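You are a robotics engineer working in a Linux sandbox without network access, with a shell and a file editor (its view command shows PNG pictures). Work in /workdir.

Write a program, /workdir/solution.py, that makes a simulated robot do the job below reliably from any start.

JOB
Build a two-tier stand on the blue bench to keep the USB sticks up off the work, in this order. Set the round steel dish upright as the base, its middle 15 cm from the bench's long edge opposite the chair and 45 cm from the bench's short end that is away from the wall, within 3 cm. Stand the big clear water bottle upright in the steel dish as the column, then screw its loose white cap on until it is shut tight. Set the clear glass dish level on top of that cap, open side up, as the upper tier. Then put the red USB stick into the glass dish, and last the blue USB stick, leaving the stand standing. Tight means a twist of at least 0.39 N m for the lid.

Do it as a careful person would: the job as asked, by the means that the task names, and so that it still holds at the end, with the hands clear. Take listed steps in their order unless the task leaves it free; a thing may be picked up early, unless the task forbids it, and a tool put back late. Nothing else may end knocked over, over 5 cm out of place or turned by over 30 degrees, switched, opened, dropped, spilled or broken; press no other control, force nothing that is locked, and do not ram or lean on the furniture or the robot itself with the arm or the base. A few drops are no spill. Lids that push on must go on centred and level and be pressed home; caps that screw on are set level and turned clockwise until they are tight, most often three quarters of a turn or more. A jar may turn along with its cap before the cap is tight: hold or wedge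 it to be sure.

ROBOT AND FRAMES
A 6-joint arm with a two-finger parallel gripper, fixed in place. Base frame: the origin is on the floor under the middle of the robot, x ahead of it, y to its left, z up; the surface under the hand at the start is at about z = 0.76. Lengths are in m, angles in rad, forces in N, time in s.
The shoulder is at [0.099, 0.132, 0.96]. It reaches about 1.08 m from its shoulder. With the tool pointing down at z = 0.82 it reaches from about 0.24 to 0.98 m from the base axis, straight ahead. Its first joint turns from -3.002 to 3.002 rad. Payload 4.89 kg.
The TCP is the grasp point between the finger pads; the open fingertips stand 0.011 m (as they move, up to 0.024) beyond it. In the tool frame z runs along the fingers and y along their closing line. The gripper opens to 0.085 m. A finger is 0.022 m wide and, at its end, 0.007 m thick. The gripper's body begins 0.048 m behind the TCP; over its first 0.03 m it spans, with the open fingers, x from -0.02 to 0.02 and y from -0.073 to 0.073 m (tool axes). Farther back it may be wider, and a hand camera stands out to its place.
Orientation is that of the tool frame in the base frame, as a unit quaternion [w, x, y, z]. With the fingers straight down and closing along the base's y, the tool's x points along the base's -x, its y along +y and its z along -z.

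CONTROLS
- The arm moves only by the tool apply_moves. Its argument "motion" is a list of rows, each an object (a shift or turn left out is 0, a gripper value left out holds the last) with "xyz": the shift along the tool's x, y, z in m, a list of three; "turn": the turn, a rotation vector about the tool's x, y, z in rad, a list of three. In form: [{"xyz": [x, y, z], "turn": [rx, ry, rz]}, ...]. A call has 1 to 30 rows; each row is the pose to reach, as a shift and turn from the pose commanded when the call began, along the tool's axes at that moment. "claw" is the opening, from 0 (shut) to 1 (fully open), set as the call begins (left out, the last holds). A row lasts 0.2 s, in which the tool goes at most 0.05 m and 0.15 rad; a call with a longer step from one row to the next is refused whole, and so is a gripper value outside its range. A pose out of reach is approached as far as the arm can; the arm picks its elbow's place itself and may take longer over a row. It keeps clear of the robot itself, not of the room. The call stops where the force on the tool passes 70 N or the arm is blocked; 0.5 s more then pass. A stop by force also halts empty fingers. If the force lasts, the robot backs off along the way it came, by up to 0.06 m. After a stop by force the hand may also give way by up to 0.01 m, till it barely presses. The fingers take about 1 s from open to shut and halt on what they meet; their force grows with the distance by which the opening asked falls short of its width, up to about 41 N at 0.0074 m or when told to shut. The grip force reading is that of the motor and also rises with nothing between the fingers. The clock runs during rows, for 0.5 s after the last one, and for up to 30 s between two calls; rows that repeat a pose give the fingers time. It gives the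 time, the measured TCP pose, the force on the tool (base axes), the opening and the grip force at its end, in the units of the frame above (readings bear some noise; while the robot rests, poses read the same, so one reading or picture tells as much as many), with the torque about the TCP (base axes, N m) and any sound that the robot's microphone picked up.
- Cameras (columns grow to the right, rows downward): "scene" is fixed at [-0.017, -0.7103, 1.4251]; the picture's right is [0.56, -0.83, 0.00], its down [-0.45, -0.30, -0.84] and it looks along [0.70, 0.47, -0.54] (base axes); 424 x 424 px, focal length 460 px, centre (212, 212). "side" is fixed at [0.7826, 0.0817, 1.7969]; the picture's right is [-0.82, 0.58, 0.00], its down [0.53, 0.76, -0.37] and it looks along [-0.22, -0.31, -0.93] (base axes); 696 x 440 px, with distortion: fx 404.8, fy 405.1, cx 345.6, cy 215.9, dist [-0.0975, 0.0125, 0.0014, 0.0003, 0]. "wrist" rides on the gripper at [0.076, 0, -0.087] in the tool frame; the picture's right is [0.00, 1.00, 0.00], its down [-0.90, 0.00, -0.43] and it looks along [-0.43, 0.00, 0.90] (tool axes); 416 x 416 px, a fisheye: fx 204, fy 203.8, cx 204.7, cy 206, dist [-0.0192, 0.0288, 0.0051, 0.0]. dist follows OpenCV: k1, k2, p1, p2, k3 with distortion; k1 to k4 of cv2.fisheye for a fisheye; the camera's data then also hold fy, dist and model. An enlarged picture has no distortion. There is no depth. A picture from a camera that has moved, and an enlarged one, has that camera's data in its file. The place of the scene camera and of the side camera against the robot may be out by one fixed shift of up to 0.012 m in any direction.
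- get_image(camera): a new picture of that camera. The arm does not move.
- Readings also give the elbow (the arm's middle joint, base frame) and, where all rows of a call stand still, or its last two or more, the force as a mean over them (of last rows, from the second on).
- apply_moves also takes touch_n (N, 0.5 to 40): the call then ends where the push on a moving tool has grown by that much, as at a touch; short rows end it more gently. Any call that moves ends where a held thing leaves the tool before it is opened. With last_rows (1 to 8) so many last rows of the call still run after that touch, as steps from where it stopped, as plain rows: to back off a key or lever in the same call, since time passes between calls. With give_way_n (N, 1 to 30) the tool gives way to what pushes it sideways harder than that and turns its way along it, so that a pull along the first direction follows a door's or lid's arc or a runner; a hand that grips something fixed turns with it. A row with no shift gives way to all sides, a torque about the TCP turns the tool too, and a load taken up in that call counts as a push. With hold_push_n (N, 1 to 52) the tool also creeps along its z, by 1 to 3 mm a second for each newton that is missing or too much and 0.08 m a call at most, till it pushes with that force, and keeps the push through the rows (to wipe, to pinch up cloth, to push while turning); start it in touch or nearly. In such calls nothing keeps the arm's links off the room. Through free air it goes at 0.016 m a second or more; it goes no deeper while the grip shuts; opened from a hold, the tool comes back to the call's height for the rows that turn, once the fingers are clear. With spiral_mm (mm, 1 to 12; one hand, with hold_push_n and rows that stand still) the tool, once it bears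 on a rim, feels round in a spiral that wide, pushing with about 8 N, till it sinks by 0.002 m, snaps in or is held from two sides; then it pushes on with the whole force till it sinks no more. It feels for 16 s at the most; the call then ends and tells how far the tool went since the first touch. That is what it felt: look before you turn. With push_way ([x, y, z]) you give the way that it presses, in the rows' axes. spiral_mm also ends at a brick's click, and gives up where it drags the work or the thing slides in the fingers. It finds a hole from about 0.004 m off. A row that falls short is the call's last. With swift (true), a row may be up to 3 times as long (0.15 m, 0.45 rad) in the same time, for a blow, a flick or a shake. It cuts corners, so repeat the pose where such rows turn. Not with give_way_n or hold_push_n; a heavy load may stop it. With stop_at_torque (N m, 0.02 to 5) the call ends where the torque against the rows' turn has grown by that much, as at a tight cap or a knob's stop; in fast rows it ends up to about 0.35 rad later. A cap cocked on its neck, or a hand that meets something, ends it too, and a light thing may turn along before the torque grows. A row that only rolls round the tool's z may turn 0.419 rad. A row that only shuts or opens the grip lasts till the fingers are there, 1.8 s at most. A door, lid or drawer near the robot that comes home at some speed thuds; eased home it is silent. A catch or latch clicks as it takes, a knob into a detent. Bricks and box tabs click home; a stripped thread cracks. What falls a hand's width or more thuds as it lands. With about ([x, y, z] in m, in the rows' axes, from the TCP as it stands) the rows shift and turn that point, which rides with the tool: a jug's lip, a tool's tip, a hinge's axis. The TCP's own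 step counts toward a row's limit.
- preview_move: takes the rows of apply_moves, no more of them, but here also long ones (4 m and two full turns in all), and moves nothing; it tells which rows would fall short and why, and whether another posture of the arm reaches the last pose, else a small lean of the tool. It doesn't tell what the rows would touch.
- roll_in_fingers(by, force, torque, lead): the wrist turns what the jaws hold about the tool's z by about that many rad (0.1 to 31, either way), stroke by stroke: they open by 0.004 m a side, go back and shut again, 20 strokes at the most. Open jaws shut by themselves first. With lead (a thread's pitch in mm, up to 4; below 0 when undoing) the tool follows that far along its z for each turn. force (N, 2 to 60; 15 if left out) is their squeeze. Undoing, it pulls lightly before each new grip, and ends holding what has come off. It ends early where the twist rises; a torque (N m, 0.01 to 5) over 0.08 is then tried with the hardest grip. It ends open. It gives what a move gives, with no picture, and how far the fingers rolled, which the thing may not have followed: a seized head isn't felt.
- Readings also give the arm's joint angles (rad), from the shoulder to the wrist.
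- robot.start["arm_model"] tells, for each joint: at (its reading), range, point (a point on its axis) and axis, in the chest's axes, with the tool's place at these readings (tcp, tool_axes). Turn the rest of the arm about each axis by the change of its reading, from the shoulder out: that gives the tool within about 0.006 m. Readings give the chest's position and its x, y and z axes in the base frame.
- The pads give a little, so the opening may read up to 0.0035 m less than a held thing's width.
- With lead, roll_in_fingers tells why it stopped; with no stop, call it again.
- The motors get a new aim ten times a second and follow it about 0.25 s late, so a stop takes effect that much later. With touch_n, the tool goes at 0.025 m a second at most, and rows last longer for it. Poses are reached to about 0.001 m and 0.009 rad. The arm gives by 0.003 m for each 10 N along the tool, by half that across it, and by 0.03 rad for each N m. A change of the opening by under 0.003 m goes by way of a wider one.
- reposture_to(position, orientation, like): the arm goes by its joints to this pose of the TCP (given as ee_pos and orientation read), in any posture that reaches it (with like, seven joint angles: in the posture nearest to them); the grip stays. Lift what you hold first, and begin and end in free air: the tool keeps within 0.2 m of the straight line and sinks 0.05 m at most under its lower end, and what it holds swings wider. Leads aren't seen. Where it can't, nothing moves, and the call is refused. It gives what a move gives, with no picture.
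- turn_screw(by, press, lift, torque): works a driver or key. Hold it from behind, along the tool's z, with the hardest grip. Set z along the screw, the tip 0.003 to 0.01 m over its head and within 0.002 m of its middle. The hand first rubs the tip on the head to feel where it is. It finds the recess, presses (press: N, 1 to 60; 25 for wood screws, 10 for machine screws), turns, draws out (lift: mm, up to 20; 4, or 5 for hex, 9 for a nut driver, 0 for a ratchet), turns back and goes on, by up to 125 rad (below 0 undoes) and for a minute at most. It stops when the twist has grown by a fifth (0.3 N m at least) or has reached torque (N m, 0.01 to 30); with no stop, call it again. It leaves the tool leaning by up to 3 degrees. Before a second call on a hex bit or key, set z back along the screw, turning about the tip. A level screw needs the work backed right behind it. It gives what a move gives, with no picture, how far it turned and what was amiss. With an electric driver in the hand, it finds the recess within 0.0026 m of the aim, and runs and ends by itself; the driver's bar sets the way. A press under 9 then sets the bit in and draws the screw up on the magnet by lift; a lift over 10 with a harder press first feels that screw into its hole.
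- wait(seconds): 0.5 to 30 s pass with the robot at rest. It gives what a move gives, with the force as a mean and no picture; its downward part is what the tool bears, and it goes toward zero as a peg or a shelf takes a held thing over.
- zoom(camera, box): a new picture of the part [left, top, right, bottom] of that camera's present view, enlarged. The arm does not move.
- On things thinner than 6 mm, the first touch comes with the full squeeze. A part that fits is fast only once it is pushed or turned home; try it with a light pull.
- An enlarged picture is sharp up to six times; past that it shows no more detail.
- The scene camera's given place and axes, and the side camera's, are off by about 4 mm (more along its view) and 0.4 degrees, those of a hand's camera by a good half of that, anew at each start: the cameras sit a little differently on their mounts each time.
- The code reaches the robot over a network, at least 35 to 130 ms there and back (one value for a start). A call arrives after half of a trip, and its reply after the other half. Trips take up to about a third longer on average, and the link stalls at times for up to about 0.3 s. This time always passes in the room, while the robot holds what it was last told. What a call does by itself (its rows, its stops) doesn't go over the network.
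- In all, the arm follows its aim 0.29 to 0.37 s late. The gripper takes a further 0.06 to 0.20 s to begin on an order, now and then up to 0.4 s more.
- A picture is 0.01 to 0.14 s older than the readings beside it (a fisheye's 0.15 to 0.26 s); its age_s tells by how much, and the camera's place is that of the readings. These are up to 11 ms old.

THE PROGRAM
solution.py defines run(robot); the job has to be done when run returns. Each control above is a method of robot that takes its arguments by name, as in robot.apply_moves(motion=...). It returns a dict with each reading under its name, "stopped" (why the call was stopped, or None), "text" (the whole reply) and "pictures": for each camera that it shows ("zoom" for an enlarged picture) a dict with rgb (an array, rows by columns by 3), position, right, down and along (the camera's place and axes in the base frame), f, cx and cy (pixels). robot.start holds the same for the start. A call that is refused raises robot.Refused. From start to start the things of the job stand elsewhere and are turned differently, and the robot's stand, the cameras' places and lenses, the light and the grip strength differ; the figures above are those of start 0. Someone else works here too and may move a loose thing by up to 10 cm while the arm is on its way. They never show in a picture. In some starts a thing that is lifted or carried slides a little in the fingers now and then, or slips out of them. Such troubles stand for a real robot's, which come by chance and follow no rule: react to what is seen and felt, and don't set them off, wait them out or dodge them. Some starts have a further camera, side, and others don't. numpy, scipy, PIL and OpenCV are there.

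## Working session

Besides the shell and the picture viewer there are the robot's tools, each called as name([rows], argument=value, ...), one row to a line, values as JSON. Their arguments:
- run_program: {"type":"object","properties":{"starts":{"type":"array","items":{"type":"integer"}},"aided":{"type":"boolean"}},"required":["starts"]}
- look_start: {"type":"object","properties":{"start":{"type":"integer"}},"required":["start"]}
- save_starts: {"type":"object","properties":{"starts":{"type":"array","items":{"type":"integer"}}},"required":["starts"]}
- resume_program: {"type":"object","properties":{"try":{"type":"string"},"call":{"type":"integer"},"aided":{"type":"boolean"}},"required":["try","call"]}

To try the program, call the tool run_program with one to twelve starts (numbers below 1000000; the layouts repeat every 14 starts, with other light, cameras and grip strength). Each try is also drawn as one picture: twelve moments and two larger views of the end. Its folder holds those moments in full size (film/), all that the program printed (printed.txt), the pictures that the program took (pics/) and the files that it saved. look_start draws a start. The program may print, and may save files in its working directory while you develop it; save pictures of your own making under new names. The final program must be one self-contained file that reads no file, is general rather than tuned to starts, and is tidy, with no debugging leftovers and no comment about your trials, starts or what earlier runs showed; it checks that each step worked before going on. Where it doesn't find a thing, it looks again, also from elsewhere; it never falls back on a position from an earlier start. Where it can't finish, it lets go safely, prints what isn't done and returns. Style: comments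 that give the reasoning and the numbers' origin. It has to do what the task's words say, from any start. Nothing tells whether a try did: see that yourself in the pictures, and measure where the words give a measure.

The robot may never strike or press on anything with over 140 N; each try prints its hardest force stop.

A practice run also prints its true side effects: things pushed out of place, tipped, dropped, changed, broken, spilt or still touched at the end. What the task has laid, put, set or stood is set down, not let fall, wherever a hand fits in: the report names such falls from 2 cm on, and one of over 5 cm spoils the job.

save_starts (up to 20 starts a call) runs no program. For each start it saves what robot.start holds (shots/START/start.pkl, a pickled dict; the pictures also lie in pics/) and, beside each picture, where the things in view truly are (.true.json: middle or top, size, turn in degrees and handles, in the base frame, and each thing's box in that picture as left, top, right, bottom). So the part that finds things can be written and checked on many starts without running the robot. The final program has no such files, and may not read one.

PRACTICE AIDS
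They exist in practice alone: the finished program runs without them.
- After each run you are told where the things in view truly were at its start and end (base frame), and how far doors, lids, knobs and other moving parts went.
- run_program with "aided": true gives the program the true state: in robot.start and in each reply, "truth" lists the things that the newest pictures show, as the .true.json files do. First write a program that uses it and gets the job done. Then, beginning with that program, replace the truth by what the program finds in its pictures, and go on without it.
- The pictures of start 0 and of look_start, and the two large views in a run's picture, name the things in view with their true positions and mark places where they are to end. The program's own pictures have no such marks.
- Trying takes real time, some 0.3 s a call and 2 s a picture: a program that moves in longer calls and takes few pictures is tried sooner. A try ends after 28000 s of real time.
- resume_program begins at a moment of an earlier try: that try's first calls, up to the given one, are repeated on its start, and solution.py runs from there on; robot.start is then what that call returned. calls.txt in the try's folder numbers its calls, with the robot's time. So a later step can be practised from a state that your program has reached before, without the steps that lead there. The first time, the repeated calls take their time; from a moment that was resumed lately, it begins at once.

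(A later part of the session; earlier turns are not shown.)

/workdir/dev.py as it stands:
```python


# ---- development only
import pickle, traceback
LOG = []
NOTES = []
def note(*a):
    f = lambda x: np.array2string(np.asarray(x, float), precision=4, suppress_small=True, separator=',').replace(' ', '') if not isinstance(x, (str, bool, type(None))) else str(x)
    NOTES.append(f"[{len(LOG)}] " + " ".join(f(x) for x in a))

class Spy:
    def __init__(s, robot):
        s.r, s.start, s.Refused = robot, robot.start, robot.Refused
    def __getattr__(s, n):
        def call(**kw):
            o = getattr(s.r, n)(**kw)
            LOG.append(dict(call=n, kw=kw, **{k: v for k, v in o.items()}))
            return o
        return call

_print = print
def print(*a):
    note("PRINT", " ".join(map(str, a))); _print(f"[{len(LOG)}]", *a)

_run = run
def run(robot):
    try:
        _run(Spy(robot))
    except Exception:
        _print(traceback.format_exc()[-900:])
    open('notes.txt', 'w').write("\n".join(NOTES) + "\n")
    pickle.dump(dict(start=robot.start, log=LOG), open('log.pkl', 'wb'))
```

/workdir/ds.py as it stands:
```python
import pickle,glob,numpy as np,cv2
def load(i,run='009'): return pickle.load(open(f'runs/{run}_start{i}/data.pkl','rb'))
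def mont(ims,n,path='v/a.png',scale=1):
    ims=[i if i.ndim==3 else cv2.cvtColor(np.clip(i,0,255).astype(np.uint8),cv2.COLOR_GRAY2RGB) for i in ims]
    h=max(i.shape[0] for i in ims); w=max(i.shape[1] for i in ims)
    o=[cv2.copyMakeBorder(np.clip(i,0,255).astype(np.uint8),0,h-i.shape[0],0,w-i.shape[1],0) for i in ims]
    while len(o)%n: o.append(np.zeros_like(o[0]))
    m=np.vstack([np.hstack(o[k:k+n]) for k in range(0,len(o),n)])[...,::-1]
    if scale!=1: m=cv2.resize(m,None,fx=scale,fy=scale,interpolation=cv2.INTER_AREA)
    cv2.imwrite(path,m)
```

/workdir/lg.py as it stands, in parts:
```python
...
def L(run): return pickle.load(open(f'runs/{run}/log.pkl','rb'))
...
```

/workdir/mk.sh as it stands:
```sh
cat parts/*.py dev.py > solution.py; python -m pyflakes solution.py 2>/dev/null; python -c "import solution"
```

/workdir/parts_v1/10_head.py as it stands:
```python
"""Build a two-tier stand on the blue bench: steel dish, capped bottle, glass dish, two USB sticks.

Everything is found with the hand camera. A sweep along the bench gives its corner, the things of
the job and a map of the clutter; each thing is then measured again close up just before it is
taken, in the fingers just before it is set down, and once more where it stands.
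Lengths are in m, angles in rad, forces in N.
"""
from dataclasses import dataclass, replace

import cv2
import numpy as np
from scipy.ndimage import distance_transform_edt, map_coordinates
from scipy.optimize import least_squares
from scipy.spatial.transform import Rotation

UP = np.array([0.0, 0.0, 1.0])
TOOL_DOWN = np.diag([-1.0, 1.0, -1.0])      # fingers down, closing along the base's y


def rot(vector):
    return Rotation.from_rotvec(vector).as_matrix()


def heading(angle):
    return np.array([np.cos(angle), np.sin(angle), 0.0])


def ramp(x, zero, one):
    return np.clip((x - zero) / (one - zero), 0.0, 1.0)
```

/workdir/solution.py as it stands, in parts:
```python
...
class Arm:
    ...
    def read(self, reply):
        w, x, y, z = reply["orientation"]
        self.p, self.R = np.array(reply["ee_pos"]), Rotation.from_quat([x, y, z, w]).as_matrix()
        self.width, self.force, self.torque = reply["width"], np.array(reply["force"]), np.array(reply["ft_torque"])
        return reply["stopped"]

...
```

```bash
cd /workdir && sed -n 1,290p parts/60_job.py
```

```text
# ------------------------------------------------------------------------------------- the job

GOAL = (0.15, 0.45)             # from the long edge and from the short end
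TIGHT = 0.39                    # N m
PRESS = 65                      # as near as the noise allows to the 70 N at which the arm stops
ORDER = (STEEL, BOTTLE, CAP, GLASS, RED, BLUE)
# What each thing rests on, how high over that one's foot, and how far off its middle it may be.
SEATS = {BOTTLE: (STEEL, STEEL_FLOOR, 0.007), CAP: (BOTTLE, SHUT_TOP - CAP_HEIGHT, 0.008),
         GLASS: (CAP, CAP_HEIGHT, 0.004)}


class Job(Planner):
    def __init__(self, robot):
        super().__init__(Arm(robot))
        self.home = self.arm.aim
        self.bench = None
        self.goal = None        # the stand's place on the bench
        self.leads = {}         # name: where the last sweep saw something like it

    # Finding things

    def find_corner(self):
        """Look down ahead and to either side until the bench's edge and free end are seen."""
        pics, trouble = [], Setback("the bench's free end is not in view")
        for x, y in ((0.72, 0.1), (0.68, 0.4), (0.68, -0.4), (0.45, 0.0), (0.9, 0.0)):
            self.view(np.array([x, y, self.level]), 0.48, 0.2, yaws=[0.0])
            pics.append(self.arm.wide_picture())
            try:
                self.bench, end_seen = find_bench(pics, self.level)
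                if end_seen:
                    return
            except Setback as setback:
                trouble = setback
        raise trouble

    def sweep(self):
        """Wide and enlarged pictures along the bench, as far as the arm can take things from."""
        wide, close = [], []
        yaw = np.arctan2(self.bench.axes[1, 0], self.bench.axes[0, 0])
        for along in np.arange(0.1, 2.0, 0.18):
            point = self.bench.point(0.14, along)
            if np.linalg.norm((point - self.arm.shoulder)[:2]) < 1.1:
                close.append(self.view(point, 0.42, 0.21, yaws=[yaw]))
                wide.append(self.arm.wide_picture())
                length = along + 0.15
        return wide, close, length

    def gather_leads(self, close, length, names):
        corners = np.array([self.bench.point(i, a) for i in (-0.02, 0.33) for a in (0.0, length)])
        middle, half = corners.mean(0), np.ptp(corners, axis=0)[:2] / 2
        pics = [self.arm.placed(pic) for pic in close]
        for name in names:
            self.leads[name] = [place for _, place in spot(pics, name, middle, half, 0.0015, count=3)]

    def survey(self):
        self.things, self.clutter = {}, None
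        self.arm.set_opening(FULL_OPEN)
        self.find_corner()
        wide, close, length = self.sweep()
        self.gather_leads(close, length, [BOTTLE])
        self.find(BOTTLE)
        self.calibrate()
        wide = [self.arm.placed(pic) for pic in wide]
        self.bench, end_seen = find_bench(wide, self.level)
        if not end_seen:
            raise Setback("the bench's free end is not in view")
        self.goal = self.bench.point(*GOAL)
        self.gather_leads(close, length, ORDER)
        for name in sorted(set(ORDER) - {BOTTLE}, key=lambda n: self.leads[n][0].foot[1]):
            self.find(name)
        swept = [(name, self.leads[name][0]) for name in ORDER]
        self.clutter = Clutter(wide, self.bench, length, swept + list(self.things.items()))

    def calibrate(self):
        """The camera sits a few mm off its given place, and the cap fits its neck to half a mm.
        So the bottle's ring is viewed from all round, and the camera's error and the ring's place
        are fitted together. The ring's height also gives the bench's."""
        arm, shape = self.arm, KINDS[BOTTLE].shape
        ring = self.things[BOTTLE].foot + COLLAR * UP
        outward = np.arctan2(ring[1], ring[0] - arm.shoulder[0])
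        pics = []
        for offset, yaw, lean in (((0.04, 0, 0.13), 1.3, 0), ((0, 0, 0.06), 1.3, 0), ((0.02, 0.02, 0.065), 1.3, 0.4),
                                  ((0, 0, 0.06), 0, 0), ((0, 0, 0.06), -1.8, 0), ((0.02, -0.02, 0.065), -1.8, -0.4),
                                  ((0.04, 0, 0.13), -1.8, 0)):
            R = attitude(outward + yaw, lean * heading(outward))
            arm.move(ring - R @ offset, R)
            pics.append(arm.close_picture(ring, 0.04))
        fit = np.r_[arm.camera_error, ring]
        for half in (0.014, 0.003):
            views = [arm.placed(pic, fit[:6]) for pic in pics]
            found = [match([view], shape, fit[6:] - COLLAR * UP, half, 0.0003)[0] for view in views]
            pixels = [project(view, foot + COLLAR * UP) for view, (_, foot, _) in zip(views, found)]

            def misfit(x):
                """In units of 0.2 mm at the ring, and of the camera's stated error."""
                off = [(project(arm.placed(pic, x[:6]), x[6:]) - pixel) * np.linalg.norm(x[6:] - pic["position"])
                       / pic["f"] / 0.0002 for pic, pixel in zip(pics, pixels)]
                return np.r_[np.ravel(off), x[:3] / 0.002, x[3:6] / 0.003]

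            result = least_squares(misfit, fit, x_scale=0.001)
            fit = result.x
        note("calibration", fit[:3] * 1e3, fit[6:], abs(result.fun[:-6]).max() * 0.2, [f[0] for f in found])
        if abs(result.fun[:-6]).max() > 4 or min(score for score, _, _ in found) < 0.35:
            raise Setback("the bottle did not stay put while it was measured")
        arm.camera_error, self.level = fit[:6], fit[8] - COLLAR
        self.things[BOTTLE] = Place(fit[6:] - COLLAR * UP)

    def measure(self, name, pic, near, half, in_stand=False):
        """Note the thing's place if the picture shows it within `half` of near."""
        kind = KINDS[name]
        # In the stand the background spoils the scores: true ones are over 0.5, false ones under 0.35.
        shape, accept = (kind.in_stand, 0.42) if in_stand else (None, kind.accept)
        searching = half > 0.03
        for _, place in spot([pic], name, near, half, 0.001, count=3 if searching else 1, shape=shape):
            score, place = refine(pic, name, place, shape)
            note("measure", name, score, place.foot, place.angle)
            if score > accept and not (searching and self.is_lookalike(name, place)):
                self.things[name] = place
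                return True
        return False

    def is_lookalike(self, name, place):
        """A tin's lid looks like the cap, and the bottle's clear foot like the glass dish."""
        if self.clutter and self.clutter.distance(place.foot[None])[0] < 0:
            return True
        bottle = self.things.get(BOTTLE) if name != BOTTLE else None
        return bottle is not None and np.linalg.norm((bottle.foot - place.foot)[:2]) < 0.03

    def find(self, name):
        """Look for a loose thing where it was, then at each lead, then along the bench again.
        Returns its name, which for the cap tells how it lies."""
        if self.is_high(name, self.things) and name != BOTTLE and self.inspect(name, self.things[name].foot):
            return name
        names = CAP_LIES if name in CAP_LIES else (name,)
        top, height = (COLLAR * UP, 0.22) if name == BOTTLE else (0.0, 0.33)
        last = [self.things[n] for n in names if n in self.things]
        for swept in (False, True):
            leads = [lead for rank in zip(*(self.leads[n] for n in names if n in self.leads)) for lead in rank]
            for place in leads if swept else last + leads[:3]:
                near = np.r_[place.foot[:2], self.level]
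                pic = self.view(near + top, height, 0.17)
                found = next((n for n in names if self.measure(n, pic, near, 0.125)), None)
                if found:
                    self.things = {n: p for n, p in self.things.items() if n == found or n not in names}
                    return found
            if not swept:
                self.gather_leads(*self.sweep()[1:], names)
        raise Setback(f"the {name} is nowhere to be seen")

    def inspect(self, name, foot):
        """Measure a thing of the stand from above, with a second look from another side if need be.
        Returns the picture that shows it, or None."""
        top, yaws = foot + KINDS[name].height * UP, AZIMUTHS
        for _ in range(2):
            pic = self.view(top, max(0.17, self.level + 0.33 - top[2]), KINDS[name].radius + 0.035, yaws)
            if self.measure(name, pic, foot, 0.015, in_stand=True):
                return pic
            yaws = self.arm.angles(*self.arm.aim)[0] + np.array([-2.0, -1.2, 1.2, 2.0])
        return None

    def in_place(self, name):
        """Whether a fresh look shows the thing where it belongs in the stand."""
        if name in (RED, BLUE):
            pic = self.inspect(GLASS, self.things[GLASS].foot)
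            if pic is None:
                return False
            # The dish's middle shows the white cap, unless a stick covers it.
            floor = self.things[GLASS].foot + GLASS_FLOOR * UP
            cues = plane_cues([pic], plane_grid(floor + STICK_HEIGHT * UP, np.eye(3), (12, 12), 0.001))
            note("share", cues["red"].mean(), cues["bench"].mean())
            if cues["red" if name == RED else "bench"].mean() < 0.1:
                return False
            self.things[name] = spot([pic], name, floor + (name == BLUE) * STICK_HEIGHT * UP, 0.008, 0.001)[0][1]
            return True
        if name == STEEL:
            seat, slack = self.goal, 0.012
        else:
            support, height, slack = SEATS[name]
            seat = self.things[support].foot + height * UP
        before = self.things[name]
        pic = self.inspect(name, seat)
        if pic and name == CAP and spot([pic], BOTTLE, seat - height * UP, 0.015, 0.0005)[0][0] > 0.42:
            self.things[CAP] = before       # that was the open bottle's ring, which the cap would hide
            return False
        return pic is not None and np.linalg.norm(self.things[name].foot - seat) < slack

    def loose_things(self, name):
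        """The things that aren't in the stand when this one's turn comes."""
        return {n: place for n, place in self.things.items() if n not in ORDER[:ORDER.index(name)]}

    # Taking and setting down

    def take(self, name):
        name = self.find(name)
        arm, kind = self.arm, KINDS[name]
        held, angle = self.grasp(name)
        planned = self.things[name]
        p, R = held.pose(planned.foot, rot(angle * UP))
        arm.set_opening(held.opening)
        self.travel(p + HOVER * UP, R)
        # A last look, since someone may have moved it while the hand was on its way.
        pic = arm.close_picture(planned.foot + kind.height * UP, kind.radius + 0.025)
        seen = self.measure(name, pic, planned.foot, 0.006, in_stand=planned.foot[2] > self.level + 0.002)
        place = self.things[name]
        if not seen or np.linalg.norm(place.foot - planned.foot) > 0.005 or np.cos(place.angle - planned.angle) < 0.98:
            raise Setback(f"the {name} is no longer where it was")
        p, R = held.pose(place.foot, rot((angle + place.angle - planned.angle) * UP))
        arm.move(p + 0.045 * UP, R)
        self.close_on(name, held, p, R)
        arm.move(arm.p + self.clearance() * UP, R, 0.05)

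    def close_on(self, name, held, p, R):
        arm = self.arm
        if arm.move(p, R, 0.025, touch=4) and arm.p[2] > p[2] + 0.003:
            raise Setback(f"a finger landed on the {name}")
        held = replace(held, p=held.p + (arm.p - p)[2] * UP)
        arm.set_opening(0.0)
        note("shut", name, arm.width)
        if arm.width < 0.0012 or abs(arm.width - held.width) > 0.005:
            arm.set_opening(held.opening)
            raise Setback(f"the fingers missed the {name}")
        del self.things[name]
        self.load, arm.held_width = (name, held), arm.width

    def take_for_stand(self, name):
        """A cap that lies wrongly is righted first, and where only an awkward grip is free, the
        thing is first moved into the open with it."""
        for _ in range(4):
            self.take(name)
            if self.load[1].final:
                return
            if self.load[0] in TIPPING:
                self.turn_cap_over()
            else:
                self.set_aside()
        raise Setback(f"the {name} can't be taken squarely")

    def turn_cap_over(self):
        """Carry the cap to an open place and roll it on by quarter turns till it is flat again.
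        In between the fingers stay round it, so it can't roll away."""
        arm, (lie, held) = self.arm, self.load
        if held.R[1, 1] < 0:                                # its two ends look alike from above
            held = replace(held, p=UPRIGHT[12] @ held.p, R=UPRIGHT[12] @ held.R)
        quarter = rot([0, -np.pi / 2, 0])

        def tipped(lie, foot, turn):
            middle = KINDS[lie].height / 2
            return TIPPING[lie].pose(foot + (0.024 - middle) * UP - turn @ quarter @ (middle * UP), turn @ quarter)

        options = [(self.bench.point(0.11, along), turn) for along in np.arange(0.1, 1.0, 0.07) for turn in UPRIGHT[::3]]
        costs = np.array([np.linalg.norm(foot - arm.p) for foot, _ in options])
        for pose in (held.pose, TIPPING[UPTURNED].pose, lambda *option: tipped(ROLLED, *option)):
            costs += self.costs(*zip(*(pose(*option) for option in options)), 0.05, self.things, 0.04)
        foot, turn = options[cheapest(costs, "there is no room to turn the cap over")]
        note("flip", lie, foot, turn[:2, 0], costs.min())
        p, R = held.pose(foot, turn)
        self.travel(p + 0.025 * UP, R)
        self.lower(p, R)
        for lie in CAP_LIES[CAP_LIES.index(lie):]:
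            self.load, self.things[lie] = None, Place(foot)
            arm.set_opening(TIPPING[lie].opening)
            p, R = TIPPING[lie].pose(foot, turn)
            arm.move(arm.p + 0.01 * UP, speed=0.04)
            arm.move(p + 0.01 * UP, R)
            self.close_on(lie, TIPPING[lie], p, R)
            p, R = tipped(lie, foot, turn)
            arm.move(arm.p + 0.028 * UP, speed=0.05)
            arm.move(p + 0.028 * UP, R)
            self.lower(p, R)
        self.let_go(self.level, opening=0.05)

    def look_in_hand(self):
        """Measure how far the held thing sits from the middle of the pads. One picture can't tell a
        slide across them from one along them, so after more than a few mm it is taken anew."""
        arm, (name, held) = self.arm, self.load
        turn = arm.R @ held.R.T
        foot, kind = arm.p - turn @ held.p, KINDS[name]
        pic = arm.close_picture(foot + kind.height * turn[:, 2], kind.radius + 0.015)
        score, seen, _ = match([pic], kind.in_hand or kind.shape, foot, (0.008, 0.001), 0.0003, axes=turn)[0]
        note("in hand", name, score, turn.T @ (seen - foot) * 1e3, arm.width)
        if score < 0.2 or np.linalg.norm(seen - foot) > 0.0045:
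            raise Setback(f"the {name} has slid in the fingers")
        self.load = name, replace(held, p=held.p - turn.T @ (seen - foot) * [1, 0, 0])

    def look_past_load(self, support, height, unwind=0.0):
        """Hold the load beside its support, with its foot at that height, and measure both.
        `unwind` favours poses that leave the wrist room to turn clockwise."""
        arm, (name, held) = self.arm, self.load
```

```bash
cd /workdir && sed -n 290,545p parts/60_job.py; cat ed.py; cat ev.py; cat lg.py
```

```text
        arm, (name, held) = self.arm, self.load
        foot = self.things[support].foot
        p, R = map(np.array, zip(*(held.pose(np.r_[foot[:2], height], turn) for turn in UPRIGHT)))
        aside = R[:, :, 0] * [1, 1, 0]
        p -= (KINDS[name].radius + KINDS[support].radius + 0.015) * aside / np.linalg.norm(aside, axis=1)[:, None]
        self.go_to_best(p, R, unwind * arm.wrist(p, R)[1] + np.linalg.norm(p - arm.p, axis=1))
        pic = arm.close_picture(foot + KINDS[support].height * UP, KINDS[support].radius + 0.02)
        if not self.measure(support, pic, foot, 0.008, in_stand=support != STEEL):
            raise Setback(f"the {support} is no longer where it was")
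        self.look_in_hand()
        return self.things[support].foot

    def lower(self, p, R, slack=0.008):
        """Down until something touches, slowly from `slack` over the expected height. Returns how
        far over that height it was."""
        arm = self.arm
        if not (arm.move(p + slack * UP, R, 0.025, touch=4) or arm.move(p - 0.012 * UP, R, 0.005, touch=2.5)):
            raise Setback("there was nothing to rest on")
        note("touch", (arm.p - p) * 1e3, arm.force, arm.torque)
        return arm.p[2] - p[2]

    def rise(self, by=0.05):
        arm = self.arm
        arm.move(self.raised(arm.p[None], arm.R[None], arm.p[2] + by)[0], speed=0.06)

    def let_go(self, height, opening=None):
        """Open, note the thing as standing at that height under where it was held, and rise clear."""
        arm, (name, held) = self.arm, self.load
        turn = arm.R @ held.R.T
        self.things[name] = Place(np.r_[(arm.p - turn @ held.p)[:2], height], np.arctan2(turn[1, 0], turn[0, 0]))
        self.load = None
        arm.set_opening(opening or held.opening)
        self.rise()

    def set_on_bench(self, foot):
        p, R = self.placing(foot, UPRIGHT, self.things)
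        self.travel(p + (self.clearance() + 0.005) * UP, R)
        self.lower(p, R)
        self.let_go(self.level)

    def set_aside(self):
        self.set_on_bench(self.free_place(self.goal))

    def bear(self, push, turn=0.0):
        """One step toward that downward push, turning clockwise, and giving way to side forces.
        Measured: the arm springs by 1 mm for 2.2 N along the tool and for about 9 N across it."""
        force = self.arm.R.T @ self.arm.force
        shift = np.r_[force[:2] / 9000, np.clip((push + force[2]) / 2200, -0.015, 0.008)]
        self.arm.rows([{"xyz": (k * shift).tolist(), "turn": [0, 0, k * turn]} for k in (0.25, 0.5, 0.75, 1.0)])

    def ease_off(self):
        for _ in range(8):
            if self.arm.force[2] > 2.5:
                self.bear(0.0)

    # The steps

    def set_base(self):
        """What lies on the stand's place, or so near that the finished stand would be in the hand's
        way, is moved aside first. The bottle is taken before the stand is high, so it may stay nearer."""
        for name in [n for n in self.things if n != STEEL]:
            room = KINDS[name].radius + (0.055 if name == BOTTLE else 0.085)
            if np.linalg.norm(self.things[name].foot - self.goal) < room:
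                self.take(name)
                self.set_aside()
        self.take(STEEL)
        self.set_on_bench(self.goal)

    def stand_bottle(self):
        self.take_for_stand(BOTTLE)
        floor = self.look_past_load(STEEL, self.level + 0.04) + STEEL_FLOOR * UP
        p, R = self.placing(floor, UPRIGHT, self.loose_things(BOTTLE))
        self.travel(p + 0.036 * UP, R)
        if self.lower(p, R) > 0.008:                        # the dish's rim is 13 mm over its floor
            self.rise(0.035)
            raise Setback("the bottle came down on the dish's rim")
        self.let_go(floor[2])

    def seat_cap(self, mouth):
        """Lower the held cap over the neck. It fits to 0.8 mm, which is about what the arm can hit,
        so after a miss the likeliest place that is still untried comes next."""
        arm = self.arm
        turn = attitude(arm.angles(*arm.aim)[0], (0, 0)) @ self.load[1].R.T
        offsets = plane_grid(np.zeros(3), np.eye(3), (12, 12), 0.0003).reshape(-1, 3)
        misses = []
        for _ in range(20):
            held = self.load[1]
            p, R = held.pose(mouth, turn)
            belief = (1 + (np.linalg.norm(offsets, axis=1) / 0.001) ** 2) ** -2
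            for miss in misses:
                belief *= ramp(np.linalg.norm((p + offsets - miss)[:, :2], axis=1), 0.0, 0.0013) ** 2
            p = p + offsets[belief.argmax()]
            if not misses:
                arm.move(np.r_[p[:2], arm.p[2]], R, 0.06)
            arm.move(p + 0.006 * UP, R, 0.025)
            depth = MOUTH - SHUT_TOP + CAP_HEIGHT - 0.003   # to the thread's start, 3 mm over shut
            high = self.lower(p - depth * UP, R, slack=depth + 0.006) - depth
            if high < -depth / 2:
                note("seated after", len(misses))
                return
            # It stands on the mouth. That tells how deep it sits in the fingers, which the picture
            # could not: the cap is somewhere along the camera's line of sight.
            sight = held.p + held.R @ CAMERA - CAP_HEIGHT * UP
            self.load = CAP, replace(held, p=held.p + high * sight / sight[2])
            misses.append(arm.p)
        raise Setback("the cap would not go onto the neck")

    def screw_on_cap(self):
        arm = self.arm
        self.take_for_stand(CAP)
        foot = self.look_past_load(BOTTLE, self.things[BOTTLE].foot[2] + MOUTH + 0.02, unwind=0.3)
        self.seat_cap(foot + MOUTH * UP)
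        held = self.load[1]
        about = (held.R.T @ -held.p * [1, 1, 0]).tolist()
        start = arm.roll()
        # The push keeps the bottle from turning along up to about 0.15 N m.
        strokes = [{"turn": [0, 0, a]} for a in np.linspace(0, ROLL_LIMIT + 0.15 - start, 30)]
        stopped = arm.rows(strokes, hold_push_n=20, stop_at_torque=0.13, about=about)
        turned = arm.roll() - start
        note("screwed", stopped, turned, arm.p, arm.force, arm.torque)
        self.ease_off()
        if stopped and turned < np.pi:                      # the thread takes three quarters of a turn
            arm.rows([{"turn": [0, 0, -a]} for a in np.linspace(0, turned, 30)], hold_push_n=2, about=about)
            self.rise(0.03)
            raise Setback("the cap jammed on its thread")
        self.let_go(foot[2] + SHUT_TOP - CAP_HEIGHT)

    def tighten_cap(self):
        """One hand can't also hold the bottle, and the pads slide under a hard push. So the open
        hand's palm presses cap and bottle onto the dish, which holds the bottle up to about
        0.47 N m, and turns until the wrist has felt enough twist."""
        arm = self.arm
        R = np.array([attitude(a, (0, 0)) for a in AZIMUTHS])
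        p = np.tile(self.things[CAP].foot + (CAP_HEIGHT - PALM) * UP, (len(R), 1))
        arm.set_opening(FULL_OPEN)
        self.go_to_best(p + 0.08 * UP, R, abs(arm.wrist(p, R)[1] + 1.5))
        if not -0.002 < self.lower(p[0], arm.aim[1]) < 0.005:
            self.rise(0.08)
            raise Setback("the cap is not down on its thread")
        twists, twist = [0.0] * 3, 0.0
        while twist < TIGHT + 0.05 and arm.roll() < ROLL_LIMIT and len(twists) < 40:
            self.bear(PRESS, 0.15 if arm.force[2] > PRESS - 8 else 0.0)
            twists.append(arm.torque[2])
            twist = max(twist, np.mean(twists[-4:]))        # one reading is good to about 0.03 N m
            note("twist", arm.p, arm.force, arm.torque)
        self.ease_off()
        self.rise(0.08)
        if twist < TIGHT + 0.02:
            raise Setback("the cap is not tight yet")

    def set_tier(self):
        self.take_for_stand(GLASS)
        top = self.look_past_load(CAP, self.things[CAP].foot[2] + CAP_HEIGHT + 0.025) + CAP_HEIGHT * UP
        p, R = self.placing(top, UPRIGHT, self.loose_things(GLASS))
        self.travel(p + 0.02 * UP, R)
        self.lower(p, R)
        self.let_go(top[2])

    def put_in_stick(self, name):
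        """A stick is only 4 mm shorter than the dish is wide, so it goes in with one end dipped, to
        just over the floor and 5 mm short of the wall. The blue one goes across the red one."""
        arm = self.arm
        self.take_for_stand(name)
        floor = self.look_past_load(GLASS, self.things[GLASS].foot[2] + GLASS_RIM + 0.025) + GLASS_FLOOR * UP
        if name == RED:
            angles, gap = AZIMUTHS, 0.002
        else:
            angles, gap = self.things[RED].angle + np.add.outer([np.pi / 2, -np.pi / 2], [0, 0.2, -0.2]).ravel(), 0.004
        turns = [rot(a * UP) @ rot([0, 0.44, 0]) for a in angles]
        feet = [floor + gap * UP + 0.0258 * heading(a) - turn @ [STICK_HALF, 0, 0.002] for a, turn in zip(angles, turns)]
        p, R = self.placing(feet, turns, self.loose_things(name))
        self.travel(p + 0.04 * UP, R)
        arm.move(p, R, 0.02, touch=2)
        note("stick", (arm.p - p) * 1e3, arm.force)
        if arm.p[2] > p[2] + 0.008:
            raise Setback(f"the {name} caught on the rim")
        self.let_go(floor[2], opening=0.025)                # any wider, and the fingers would push the dish

    # Keeping track

    def free_hand(self):
        """Set down what is held, or let go of what slipped, and rise clear. Returns what slipped."""
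        name = self.load[0] if self.load else None
        if self.arm.held_width:
            self.set_aside()
            return None
        if name:
            self.let_go(self.level)
        else:
            self.rise()
        return name

    def work(self, steps):
        """Do the steps in their order, each confirmed by a look. After a setback, go on from the
        last step whose result still stands. Returns the steps that are left."""
        done, setbacks = 0, [0] * len(steps)
        troubled = False
        while done < len(steps) and setbacks[done] < 8:
            what, action, name = steps[done]
            try:
                slipped = self.free_hand() if troubled else None
                if troubled:
                    troubled = False
                    if slipped and self.landed_in_place(slipped, name):
                        done += 1
                        continue
                    if steps[done - 1][2] and done and not self.in_place(steps[done - 1][2]):
                        done -= 1
                        raise Setback(f"the {steps[done][2]} is no longer in its place")
                note("STEP", what)
                action()
                if name and not self.in_place(name):
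                    raise Setback(f"the {name} is not in its place")
                done += 1
            except (Setback, self.arm.robot.Refused) as setback:
                print(f"{what}: {setback}")
                setbacks[done] += 1
                troubled = True
        return steps[done:]

    def landed_in_place(self, slipped, name):
        near = np.linalg.norm((self.things[slipped].foot - self.goal)[:2]) < 0.05
        if slipped == name and near and self.in_place(name):
            return True
        self.find(slipped)
        return False

    def withdraw(self):
        """Leave the hand empty, open and back where it started."""
        arm = self.arm
        for last_resort in (False, True):
            try:
                if last_resort and arm.held_width:
                    self.lower(np.r_[arm.p[:2], self.level + self.load[1].p[2]], arm.aim[1])
                    self.let_go(self.level)
                self.free_hand()
                self.travel(*self.home)
                return
            except (Setback, arm.robot.Refused) as setback:
                print(f"withdraw: {setback}")


def run(robot):
    job = Job(robot)
    left = job.work([("find the things", job.survey, None),
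                     ("set the steel dish as the base", job.set_base, STEEL),
                     ("stand the bottle in it", job.stand_bottle, BOTTLE),
                     ("screw the cap on", job.screw_on_cap, CAP),
                     ("tighten the cap", job.tighten_cap, CAP),
                     ("set the glass dish on the cap", job.set_tier, GLASS),
                     ("put the red stick in", lambda: job.put_in_stick(RED), RED),
                     ("put the blue stick in", lambda: job.put_in_stick(BLUE), BLUE)])
    job.withdraw()
    print("Not done: " + "; ".join(what for what, _, _ in left) if left else "The stand is built.")
def sub(path, old, new):
    path='parts/'+{'v':'20_vision.py','a':'30_arm.py','t':'40_things.py','p':'50_plan.py','j':'60_job.py','h':'10_head.py'}[path]
    s=open(path).read(); assert s.count(old)==1, (path, old[:70], s.count(old)); open(path,'w').write(s.replace(old,new))
def span(path, start, stop, new):
    path='parts/'+{'v':'20_vision.py','a':'30_arm.py','t':'40_things.py','p':'50_plan.py','j':'60_job.py','h':'10_head.py'}[path]
    s=open(path).read(); assert s.count(start)==1,(start,s.count(start)); a=s.index(start); b=s.index(stop,a) if stop else len(s)
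    open(path,'w').write(s[:a]+new+s[b:])
from lg import *
import glob
N=['steel parts dish','distilled water bottle','lid','glass dish','usb stick']
def events(run):
    D=L(run)['log']; last={}; prev=None; out=[]; hand={}
    for k,e in enumerate(D):
        if 'ee_pos' not in e: continue
        p=np.array(e['ee_pos']); R=RR(e); held=e['grip_force']>5
        for n in N:
            ts=tru(e,n)
            for t in ts:
                c=np.array(t['centre']); key=n
                if n=='usb stick':
                    known=[q for q in last if q.startswith('usb')]
                    if len(ts)==2: key='usb%d'%ts.index(t)
                    else: key=min(known,key=lambda q:np.linalg.norm(last[q][0]-c)) if known else 'usb?'
                    if key=='usb?' or (len(ts)==1 and len(known)<2): continue
                rel=R.T@(c-p); near=np.linalg.norm(rel[:2])<.045 and rel[2]<(.11 if 'bottle' in n else .045) and rel[2]>-.02
                if held and near:
                    if key in hand and (np.linalg.norm(rel-hand[key][0])>.0018): out.append(f"{k+1} slide {key[:6]} {((rel-hand[key][0])*1e3).round(1)} tilt {hand[key][1]}->{t['tilt']} z{c[2]}")
                    elif key in hand and abs(t['tilt']-hand[key][1])>2 and 'usb' not in key: out.append(f"{k+1} tilt {key[:6]} {hand[key][1]}->{t['tilt']}")
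                    hand[key]=(rel,t['tilt'])
                else:
                    was=hand.pop(key,None)
                    if key in last and np.linalg.norm(c-last[key][0])>(.006 if was is None else .008) or (was is not None and t['tilt']>5):
                        out.append(f"{k+1} {'released' if was is not None else 'MOVED'} {key[:6]} {last[key][0]}->{c} tilt {t['tilt']} yaw {last[key][2]}->{t['yaw']} hand {p.round(2)} d {np.linalg.norm(p-last[key][0]):.2f} since {last[key][1]} {(e.get('stopped') or '')[:45]}")
                last[key]=(c,k+1,t['yaw'])
    return out
if __name__=='__main__':
    for r in sorted(glob.glob(f'runs/{sys.argv[1]}_start*'),key=lambda r:int(r.split('start')[1])):
        print(r[5:]); [print('  ',x) for x in events(r[5:])]
import pickle,sys,numpy as np,cv2
from ds import mont
from scipy.spatial.transform import Rotation
np.set_printoptions(linewidth=200,precision=4,suppress=True)
def L(run): return pickle.load(open(f'runs/{run}/log.pkl','rb'))
def pic(e): return list(e['pictures'].values())[0]
def RR(e):
    w,x,y,z=e['orientation']; return Rotation.from_quat([x,y,z,w]).as_matrix()
def tru(e,name):
    return [t for t in e.get('truth',[]) if t['name']==name and (name!='lid' or abs(t['size'][0]-.032)<.002 and t['size'][2]<.018)]
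def line(k,e,names=()):
    kw={a:b for a,b in e['kw'].items() if a!='motion'}
    s=f"{k+1} {e['call'][:5]} {len(e['kw'].get('motion',[]))} {kw} t{e.get('t')} p{e.get('ee_pos')} F{e.get('force')} M{e.get('ft_torque')} w{e.get('width')} {(e.get('stopped') or '')[:50]}"
    for n in names:
        for t in tru(e,n): s+=f" |{n[:3]} {t['centre']} {t['yaw']} {t['tilt']}"
    return s.replace(', ',',')
if __name__=='__main__':
    D=L(sys.argv[1])['log']
    if sys.argv[2]=='pics':
        ims=[]
        for k in map(int,sys.argv[3:]):
            while not D[k-1].get('pictures'): k-=1
            im=pic(D[k-1])['rgb'].copy(); cv2.putText(im,str(k),(5,20),0,.6,(255,255,0),2); ims.append(im)
        mont(ims,4)
    else:
        N={'L':'lid','B':'distilled water bottle','S':'steel parts dish','G':'glass dish','U':'usb stick'}
        for k in range(int(sys.argv[2])-1,int(sys.argv[3])): print(line(k,D[k],[N[c] for c in (sys.argv[4] if len(sys.argv)>4 else '')]))
```

```bash
cd /workdir && sh mk.sh && python -c "import ast;ast.parse(open('solution.py').read())" && cp -r parts parts_v2 && echo ok
```

```text
ok
```

run_program(starts=[7,10], aided=true)

```text
start 7: the program ran to its end; ended at 491 s after 297 calls; force stops 0; side effects: none; picture: runs/019_start7/film.png
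truly, at the start (base frame, m): steel parts dish middle [0.642, -0.335, 0.768], turned 1.0 degrees; bare bench strip top [0.74, -0.6, 0.76], turned 90.0 degrees; distilled water bottle middle [0.711, 0.013, 0.854], turned 8.0 degrees; glass dish middle [0.71, -0.458, 0.775], turned -92.0 degrees; lid middle [0.72, 0.17, 0.768], turned 90.0 degrees; usb stick middle [0.636, 0.039, 0.764], turned -72.0 degrees; usb stick middle [0.748, -0.199, 0.764], turned -129.0 degrees
truly, at the end (base frame, m): steel parts dish middle [0.761, -0.099, 0.768], turned 15.0 degrees; bare bench strip top [0.74, -0.6, 0.76], turned 90.0 degrees; distilled water bottle middle [0.761, -0.1, 0.858], turned -39.0 degrees; glass dish middle [0.763, -0.101, 0.97], turned -137.0 degrees; lid middle [0.761, -0.1, 0.947], turned -73.0 degrees; usb stick middle [0.763, -0.101, 0.964], turned -47.0 degrees; usb stick middle [0.763, -0.101, 0.973], turned -149.0 degrees
truly, parts that move: soldering station dial turns from 0 (shut) to 240 (open) degrees: 0 at the start, 0 to 0 on the way, 0 at the end; battery test button slides from 0 (shut) to 2 (open) mm: -0 at the start, -0 to -0 on the way, -0 at the end; soldering station power switch turns from -12 (shut) to 12 (open) degrees: -12 at the start, -12 to -12 on the way, -12 at the end; straight tweezers leg turns from 0 (shut) to 2 (open) degrees: -0 at the start, -0 to -0 on the way, -0 at the end
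[129] stand the bottle in it: it slipped out of the fingers
[297] The stand is built.

start 10: the program ran to its end; ended at 550 s after 306 calls; force stops 0; side effects: none; picture: runs/019_start10/film.png
truly, at the start (base frame, m): steel parts dish middle [0.607, -0.27, 0.768], turned -117.0 degrees; bare bench strip top [0.69, -0.6, 0.76], turned 90.0 degrees; distilled water bottle middle [0.784, 0.223, 0.854], turned 46.0 degrees; glass dish middle [0.697, -0.54, 0.775], turned 48.0 degrees; lid middle [0.67, 0.17, 0.768], turned 90.0 degrees; usb stick middle [0.715, 0.133, 0.764], turned -91.0 degrees; usb stick middle [0.755, -0.357, 0.764], turned 144.0 degrees
truly, at the end (base frame, m): steel parts dish middle [0.71, -0.095, 0.768], turned -103.0 degrees; bare bench strip top [0.69, -0.6, 0.76], turned 90.0 degrees; distilled water bottle middle [0.713, -0.094, 0.858], turned 73.0 degrees; glass dish middle [0.713, -0.094, 0.97], turned 30.0 degrees; lid middle [0.713, -0.094, 0.947], turned -4.0 degrees; usb stick middle [0.713, -0.095, 0.964], turned -15.0 degrees; usb stick middle [0.714, -0.093, 0.973], turned 92.0 degrees
truly, parts that move: soldering station dial turns from 0 (shut) to 240 (open) degrees: 0 at the start, 0 to 0 on the way, 0 at the end; battery test button slides from 0 (shut) to 2 (open) mm: -0 at the start, -0 to -0 on the way, -0 at the end; straight tweezers leg turns from 0 (shut) to 2 (open) degrees: -0 at the start, -0 to -0 on the way, -0 at the end
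[158] screw the cap on: the cap jammed on its thread
[306] The stand is built.
```

```bash
cd /workdir && cat > evf.sh <<'E'
python ev.py $1 | grep -v "released usb\|slide lid \[.*-[78]\.\|slide distil.*z0.858" | cut -c1-190
E
sh evf.sh 019; grep -v "measure\|twist" runs/019_start10/notes.txt | cut -c1-220 | sed -n 1,60p
```

```text
019_start7
   261 slide usb0 [0.4 0.7 2. ] tilt 0->23 z1.014
019_start10
   119 slide distil [ 1.  -0.1  3.6] tilt 1->0 z0.891
   146 slide lid [-0.5  0.7 -4.4] tilt 0->0 z0.985
   151 slide lid [ 0.9 -0.2 -4.8] tilt 0->0 z0.989
   164 released lid [ 0.759 -0.25   0.776]->[ 0.759 -0.25   0.768] tilt 0 yaw 177.0->176.0 hand [ 0.76 -0.25  0.78] d 0.01 since 163 
   245 slide lid [-0.1  0.4 -6.8] tilt 0->0 z0.947
[1] STEP find the things
[67] calibration [-0.8508,1.9788,3.369] [0.7838,0.2233,0.9322] 0.167 [0.9445,0.9398,0.8305,0.7947,0.9129,0.8894,0.9517]
[85] STEP set the steel dish as the base
[88] grasp steel dish 0.0321 0.
[95] shut steel dish 0.0048
[96] route [0.5662,-0.2918,0.0453] [0.6597,-0.1561,0.0455] [0.6768,-0.1283,0.0505] 0.
[100] touch [0.452,1.8727,0.] [-0.1,-0.2,0.1] [0.,0.01,-0.02]
[105] STEP stand the bottle in it
[108] grasp water bottle 0.0531 0.
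[116] shut water bottle 0.027
[117] route [0.7832,0.2226,0.2192] [0.7336,0.1537,0.2354] [0.7545,-0.0171,0.2304] 72.
[123] in hand water bottle 0.2811 [-2.8137,0.1004,-0.] 0.0261
[123] route [0.7544,-0.0172,0.2312] [0.7353,-0.0546,0.2504] [0.7114,-0.0924,0.2304] 25.
[127] touch [0.3662,-0.5554,4.2] [-0.5,0.,-3.1] [0.02,0.05,0.01]
[132] STEP screw the cap on
[135] grasp white cap 0.3168 0.
[143] shut white cap 0.0313
[144] route [0.6693,0.17,0.0396] [0.6638,0.06,0.0394] [0.6665,-0.0482,0.2364] 6.
[150] in hand white cap 0.8996 [3.8514,0.0611,-0.] 0.0313
[154] touch [0.6041,0.5735,0.9] [-0.8,-0.5,-0.6] [0.05,0.,-0.01]
[154] seated after 0.
[155] screwed True 0.5633 [0.7156,-0.0975,0.9676] [-0.7,-0.6,3.] [0.02,0.04,-0.02]
[158] PRINT screw the cap on: the cap jammed on its thread
[158] route [0.7172,-0.0969,0.2373] [0.7172,-0.0969,0.2444] [0.7584,-0.2496,0.2444] [0.7584,-0.2496,0.0444] 172.
[163] touch [0.8799,-0.3768,-0.8] [0.8,-0.8,-0.1] [-0.01,0.01,0.01]
[169] STEP screw the cap on
[172] grasp white cap 0.1028 0.
[178] shut white cap 0.0312
[179] route [0.7586,-0.2509,0.0409] [0.7586,-0.2509,0.2509] [0.6667,-0.0477,0.2509] [0.6667,-0.0477,0.2383] 217.
[186] in hand white cap 0.7278 [0.7689,0.1423,-0.] 0.0312
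[190] touch [-0.0696,-1.0507,9.3] [0.2,0.,0.1] [-0.02,-0.02,0.04]
[193] touch [0.0418,-0.3625,-0.1] [-0.7,-1.1,0.7] [-0.06,0.,0.02]
[193] seated after 1.
[194] screwed True 4.661 [0.7134,-0.0919,0.9657] [0.9,-0.4,2.5] [-0.02,0.04,-0.08]
[199] STEP tighten the cap
[204] touch [0.1453,-0.2025,-0.4808] [-1.,0.7,0.8] [-0.01,-0.01,0.01]
[220] STEP set the glass dish on the cap
[223] grasp glass dish 0.0666 0.
[231] shut glass dish 0.0692
[232] route [0.6959,-0.5413,0.0354] [0.7699,-0.4819,0.0501] [0.7705,-0.1269,0.2406] 257.
[240] in hand glass dish 0.6187 [0.1535,0.1077,0.] 0.0692
[240] route [0.7708,-0.127,0.2406] [0.7708,-0.127,0.2556] [0.7131,-0.0937,0.2556] [0.7131,-0.0937,0.2356] 2.
[245] touch [-0.2983,-0.3651,0.2] [1.1,0.2,0.2] [-0.02,-0.02,0.]
[250] STEP put the red stick in
[253] grasp red USB stick 0.2178 0.
[260] shut red USB stick 0.0181
[261] route [0.7164,0.1336,0.0395] [0.7164,0.1336,0.2895] [0.7915,-0.1151,0.2895] [0.7915,-0.1151,0.2757] 242.
[268] in hand red USB stick 0.8465 [1.4231,0.1148,0.] 0.0181
[268] route [0.7916,-0.1145,0.2763] [0.7208,-0.096,0.275] 0.
[270] stick [0.6662,-0.2698,0.2056] [0.3,-0.8,-0.1]
[275] share 0.6781 0.
[275] STEP put the blue stick in
[279] grasp blue USB stick 0.1299 0.
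[286] shut blue USB stick 0.018
[287] route [0.756,-0.3588,0.0398] [0.756,-0.3588,0.2298] [0.7835,-0.1349,0.2761] [0.7835,-0.1349,0.2761] 292.
[294] in hand blue USB stick 0.4016 [3.79,-0.166,0.] 0.018
[294] route [0.7835,-0.1346,0.2766] [0.7835,-0.1346,0.2866] [0.7131,-0.0881,0.2866] [0.7131,-0.0881,0.2784] 1.
[298] stick [-0.206,0.331,1.5355] [-0.4,0.6,0.9]
[303] share 0.1536 0.652
[306] PRINT The stand is built.
```

```bash
cd /workdir && python lg.py 019_start10 150 158 LB | cut -c1-330; python - <<'E'
from lg import *
D=L('019_start10')['log']; print(D[154]['text'][:600])
E
python lg.py 019_start7 112 132 B | cut -c1-260;  grep -v "measure\|twist" runs/019_start7/notes.txt | cut -c1-220 | sed -n 8,22p
```

```text
150 zoom 0 {'camera': 'wrist','box': [153,198,255,300]} tNone pNone FNone MNone wNone  |lid [0.665,-0.047,0.985] -122.0 0 |dis [0.712,-0.093,0.858] 115.0 0
151 apply 10 {} t244.2 p[0.7149,-0.0978,0.9966] F[0.2,-0.8,0.5] M[0.0,0.03,-0.02] w0.0309  |lid [0.715,-0.098,0.989] -123.0 0 |dis [0.712,-0.093,0.858] 115.0 0
152 apply 7 {} t246.4 p[0.7148,-0.0961,0.9831] F[0.0,0.3,0.0] M[0.03,0.02,0.0] w0.0309  |lid [0.714,-0.096,0.975] -123.0 0 |dis [0.712,-0.093,0.858] 115.0 0
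153 apply 1 {'touch_n': 4} t247.4 p[0.7157,-0.0956,0.982] F[0.0,0.4,-0.3] M[0.0,-0.01,0.03] w0.0309  |lid [0.715,-0.095,0.974] -123.0 0 |dis [0.712,-0.093,0.858] 115.0 0
154 apply 24 {'touch_n': 2.5} t251.7 p[0.7159,-0.0958,0.9678] F[-0.8,-0.5,-0.6] M[0.05,0.0,-0.01] w0.0309 stopped in row 18: the force on the tool changed b |lid [0.716,-0.095,0.96] -123.0 0 |dis [0.712,-0.093,0.858] 115.0 0
155 apply 30 {'hold_push_n': 20,'stop_at_torque': 0.13,'about': [-0.00385137804150579,0.0,0.0]} t253.9 p[0.7156,-0.0975,0.9676] F[-0.7,-0.6,3.0] M[0.02,0.04,-0.02] w0.0309 stopped in row 5: the torque grew by the amount as |lid [0.715,-0.097,0.96] -156.0 0 |dis [0.712,-0.093,0.858] 113.0 0
156 apply 4 {} t255.5 p[0.7156,-0.0982,0.9684] F[-0.4,-0.6,0.1] M[0.02,0.03,0.01] w0.0309  |lid [0.716,-0.098,0.96] -155.0 0 |dis [0.712,-0.093,0.858] 113.0 0
157 apply 30 {'hold_push_n': 2,'about': [-0.00385137804150579,0.0,0.0]} t262.4 p[0.7172,-0.0966,0.9676] F[0.6,-0.1,3.3] M[-0.04,0.05,-0.04] w0.0309  |lid [0.717,-0.096,0.96] -123.0 0 |dis [0.712,-0.093,0.858] 113.0 0
158 apply 7 {} t264.6 p[0.7171,-0.0977,0.9966] F[0.0,0.3,0.7] M[-0.02,-0.02,-0.03] w0.0309  |lid [0.717,-0.097,0.989] -123.0 0 |dis [0.712,-0.093,0.858] 113.0 0
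t: 253.9
ee_pos: [0.7156, -0.0975, 0.9676]
orientation: [-0.001, 0.78, -0.626, -0.001]
force: [-0.7, -0.6, 3.0]
ft_torque: [0.02, 0.04, -0.02]
width: 0.0309
grip_force: 41.3
joint angles: [-0.353, 0.442, 0.0, 1.48, 1.92, 1.569, -2.142]
elbow: [0.2369, -0.0554, 1.3431]
joints allow a turn about the tool's z of: [5.061, -0.873]
chest position: [-0.0002, 0.0001, 0.9599]
chest axes: [[1.0, 0.0, 0.0001], [0.0, 1.0, 0.0], [-0.0001, 0.0, 1.0]]
stopped in row 5: the torque grew by the amount asked; the commanded pose is now the measured one
112 apply 3 {'touch_n': 4} t170.7 p[0.7288,-0.1314,0.7995] F[0.0,-0.1,0.1] M[-0.03,-0.02,0.0] w0.0052  |dis [0.711,0.013,0.854] 8.0 0
113 apply 21 {'touch_n': 2.5} t173.5 p[0.7286,-0.1311,0.7904] F[0.1,-0.7,0.1] M[0.0,-0.01,-0.01] w0.0052 stopped in row 11: the force on the tool changed b |dis [0.711,0.013,0.854] 8.0 0
114 apply 1 {'claw': 0.23529411764705882} t174.8 p[0.7285,-0.1311,0.7904] F[-1.6,0.4,0.6] M[0.02,0.02,0.01] w0.0205  |dis [0.711,0.013,0.854] 8.0 0
115 apply 9 {} t177.3 p[0.7284,-0.131,0.8407] F[0.7,0.5,-0.2] M[0.02,-0.01,-0.02] w0.0205  |dis [0.711,0.013,0.854] 8.0 0
116 apply 9 {} t179.9 p[0.8254,-0.1355,1.0024] F[-0.3,-0.3,-0.7] M[0.04,-0.02,-0.02] w0.0205  |dis [0.711,0.013,0.854] 8.0 0
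117 apply 1 {} t180.8 p[0.8254,-0.1357,1.0026] F[-0.2,0.2,0.0] M[0.01,0.01,-0.01] w0.0205  |dis [0.711,0.013,0.854] 8.0 0
118 zoom 0 {'camera': 'wrist','box': [156,68,254,166]} tNone pNone FNone MNone wNone  |dis [0.711,0.013,0.854] 8.0 0
119 apply 8 {} t183.4 p[0.7766,-0.0249,1.0651] F[0.4,-0.3,-0.1] M[0.01,0.02,0.03] w0.0205  |dis [0.711,0.013,0.854] 8.0 0
120 apply 1 {} t184.3 p[0.7766,-0.0249,1.065] F[-0.1,0.0,0.0] M[0.0,-0.02,0.02] w0.0205  |dis [0.711,0.013,0.854] 8.0 0
121 zoom 0 {'camera': 'wrist','box': [73,0,339,266]} tNone pNone FNone MNone wNone  |dis [0.711,0.013,0.854] 8.0 0
122 apply 1 {'claw': 0.6470588235294117} t186.0 p[0.7766,-0.0249,1.0651] F[-0.1,-0.2,-0.4] M[0.01,0.03,-0.01] w0.055  |dis [0.711,0.013,0.854] 8.0 0
123 apply 7 {} t188.1 p[0.7133,0.0131,1.0213] F[-0.9,0.5,-0.2] M[-0.01,0.0,0.02] w0.055  |dis [0.711,0.013,0.854] 8.0 0
124 apply 1 {} t189.0 p[0.7133,0.0132,1.0215] F[-0.4,-0.5,-0.1] M[0.0,0.01,-0.01] w0.055  |dis [0.711,0.013,0.854] 8.0 0
125 zoom 0 {'camera': 'wrist','box': [142,141,268,267]} tNone pNone FNone MNone wNone  |dis [0.711,0.013,0.854] 8.0 0
126 apply 1 {} t190.1 p[0.7107,0.0138,0.9963] F[0.2,0.6,0.6] M[-0.01,-0.01,-0.01] w0.055  |dis [0.711,0.013,0.854] 8.0 0
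127 apply 10 {'touch_n': 4} t192.8 p[0.7112,0.013,0.9515] F[0.5,1.6,0.1] M[0.01,-0.02,-0.02] w0.055  |dis [0.711,0.013,0.854] 8.0 0
128 apply 1 {'claw': 0.0} t194.3 p[0.7112,0.0132,0.9516] F[-1.0,0.6,0.2] M[-0.02,0.02,0.03] w0.0264  |dis [0.711,0.013,0.854] 8.0 0
129 apply 8 {} t196.8 p[0.7123,0.0131,0.9815] F[-0.5,0.1,0.0] M[0.01,0.03,0.0] w0.0 stopped in row 8: the held thing left the tool; th |dis [0.711,0.013,0.854] 6.0 0
130 apply 1 {'claw': 0.6470588235294117} t198.5 p[0.7123,0.0131,0.9814] F[0.4,0.8,0.4] M[-0.01,0.02,0.02] w0.0555  |dis [0.711,0.013,0.854] 6.0 0
131 apply 9 {} t201.0 p[0.7126,0.0131,1.031] F[0.0,-0.8,-0.4] M[-0.01,0.0,0.0] w0.0555  |dis [0.711,0.013,0.854] 6.0 0
132 apply 6 {} t203.1 p[0.7863,-0.0073,1.0657] F[0.3,0.4,-0.1] M[0.01,0.01,0.0] w0.0555  |dis [0.711,0.013,0.854] 6.0 0
[101] grasp steel dish 0.0504 0.
[108] shut steel dish 0.0052
[109] route [0.6013,-0.3555,0.0446] [0.7106,-0.1591,0.0454] [0.7277,-0.131,0.0505] 0.
[113] touch [0.8579,-0.0831,-0.4] [0.1,-0.7,0.1] [0.,-0.01,-0.01]
[118] STEP stand the bottle in it
[121] grasp water bottle 0.0143 0.
[128] shut water bottle 0.0264
[129] PRINT stand the bottle in it: it slipped out of the fingers
[137] STEP stand the bottle in it
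[140] grasp water bottle 0.0038 0.
[146] shut water bottle 0.0263
[147] route [0.7105,0.0131,0.2207] [0.7606,-0.0092,0.2304] 0.
[152] in hand water bottle 0.5166 [0.0086,-0.2331,0.] 0.0263
[152] route [0.7607,-0.0089,0.2301] [0.75,-0.0489,0.2504] [0.7596,-0.0982,0.2304] 24.
[156] touch [0.6506,-0.2909,1.8] [-0.2,0.,-4.2] [-0.01,-0.04,0.]
```

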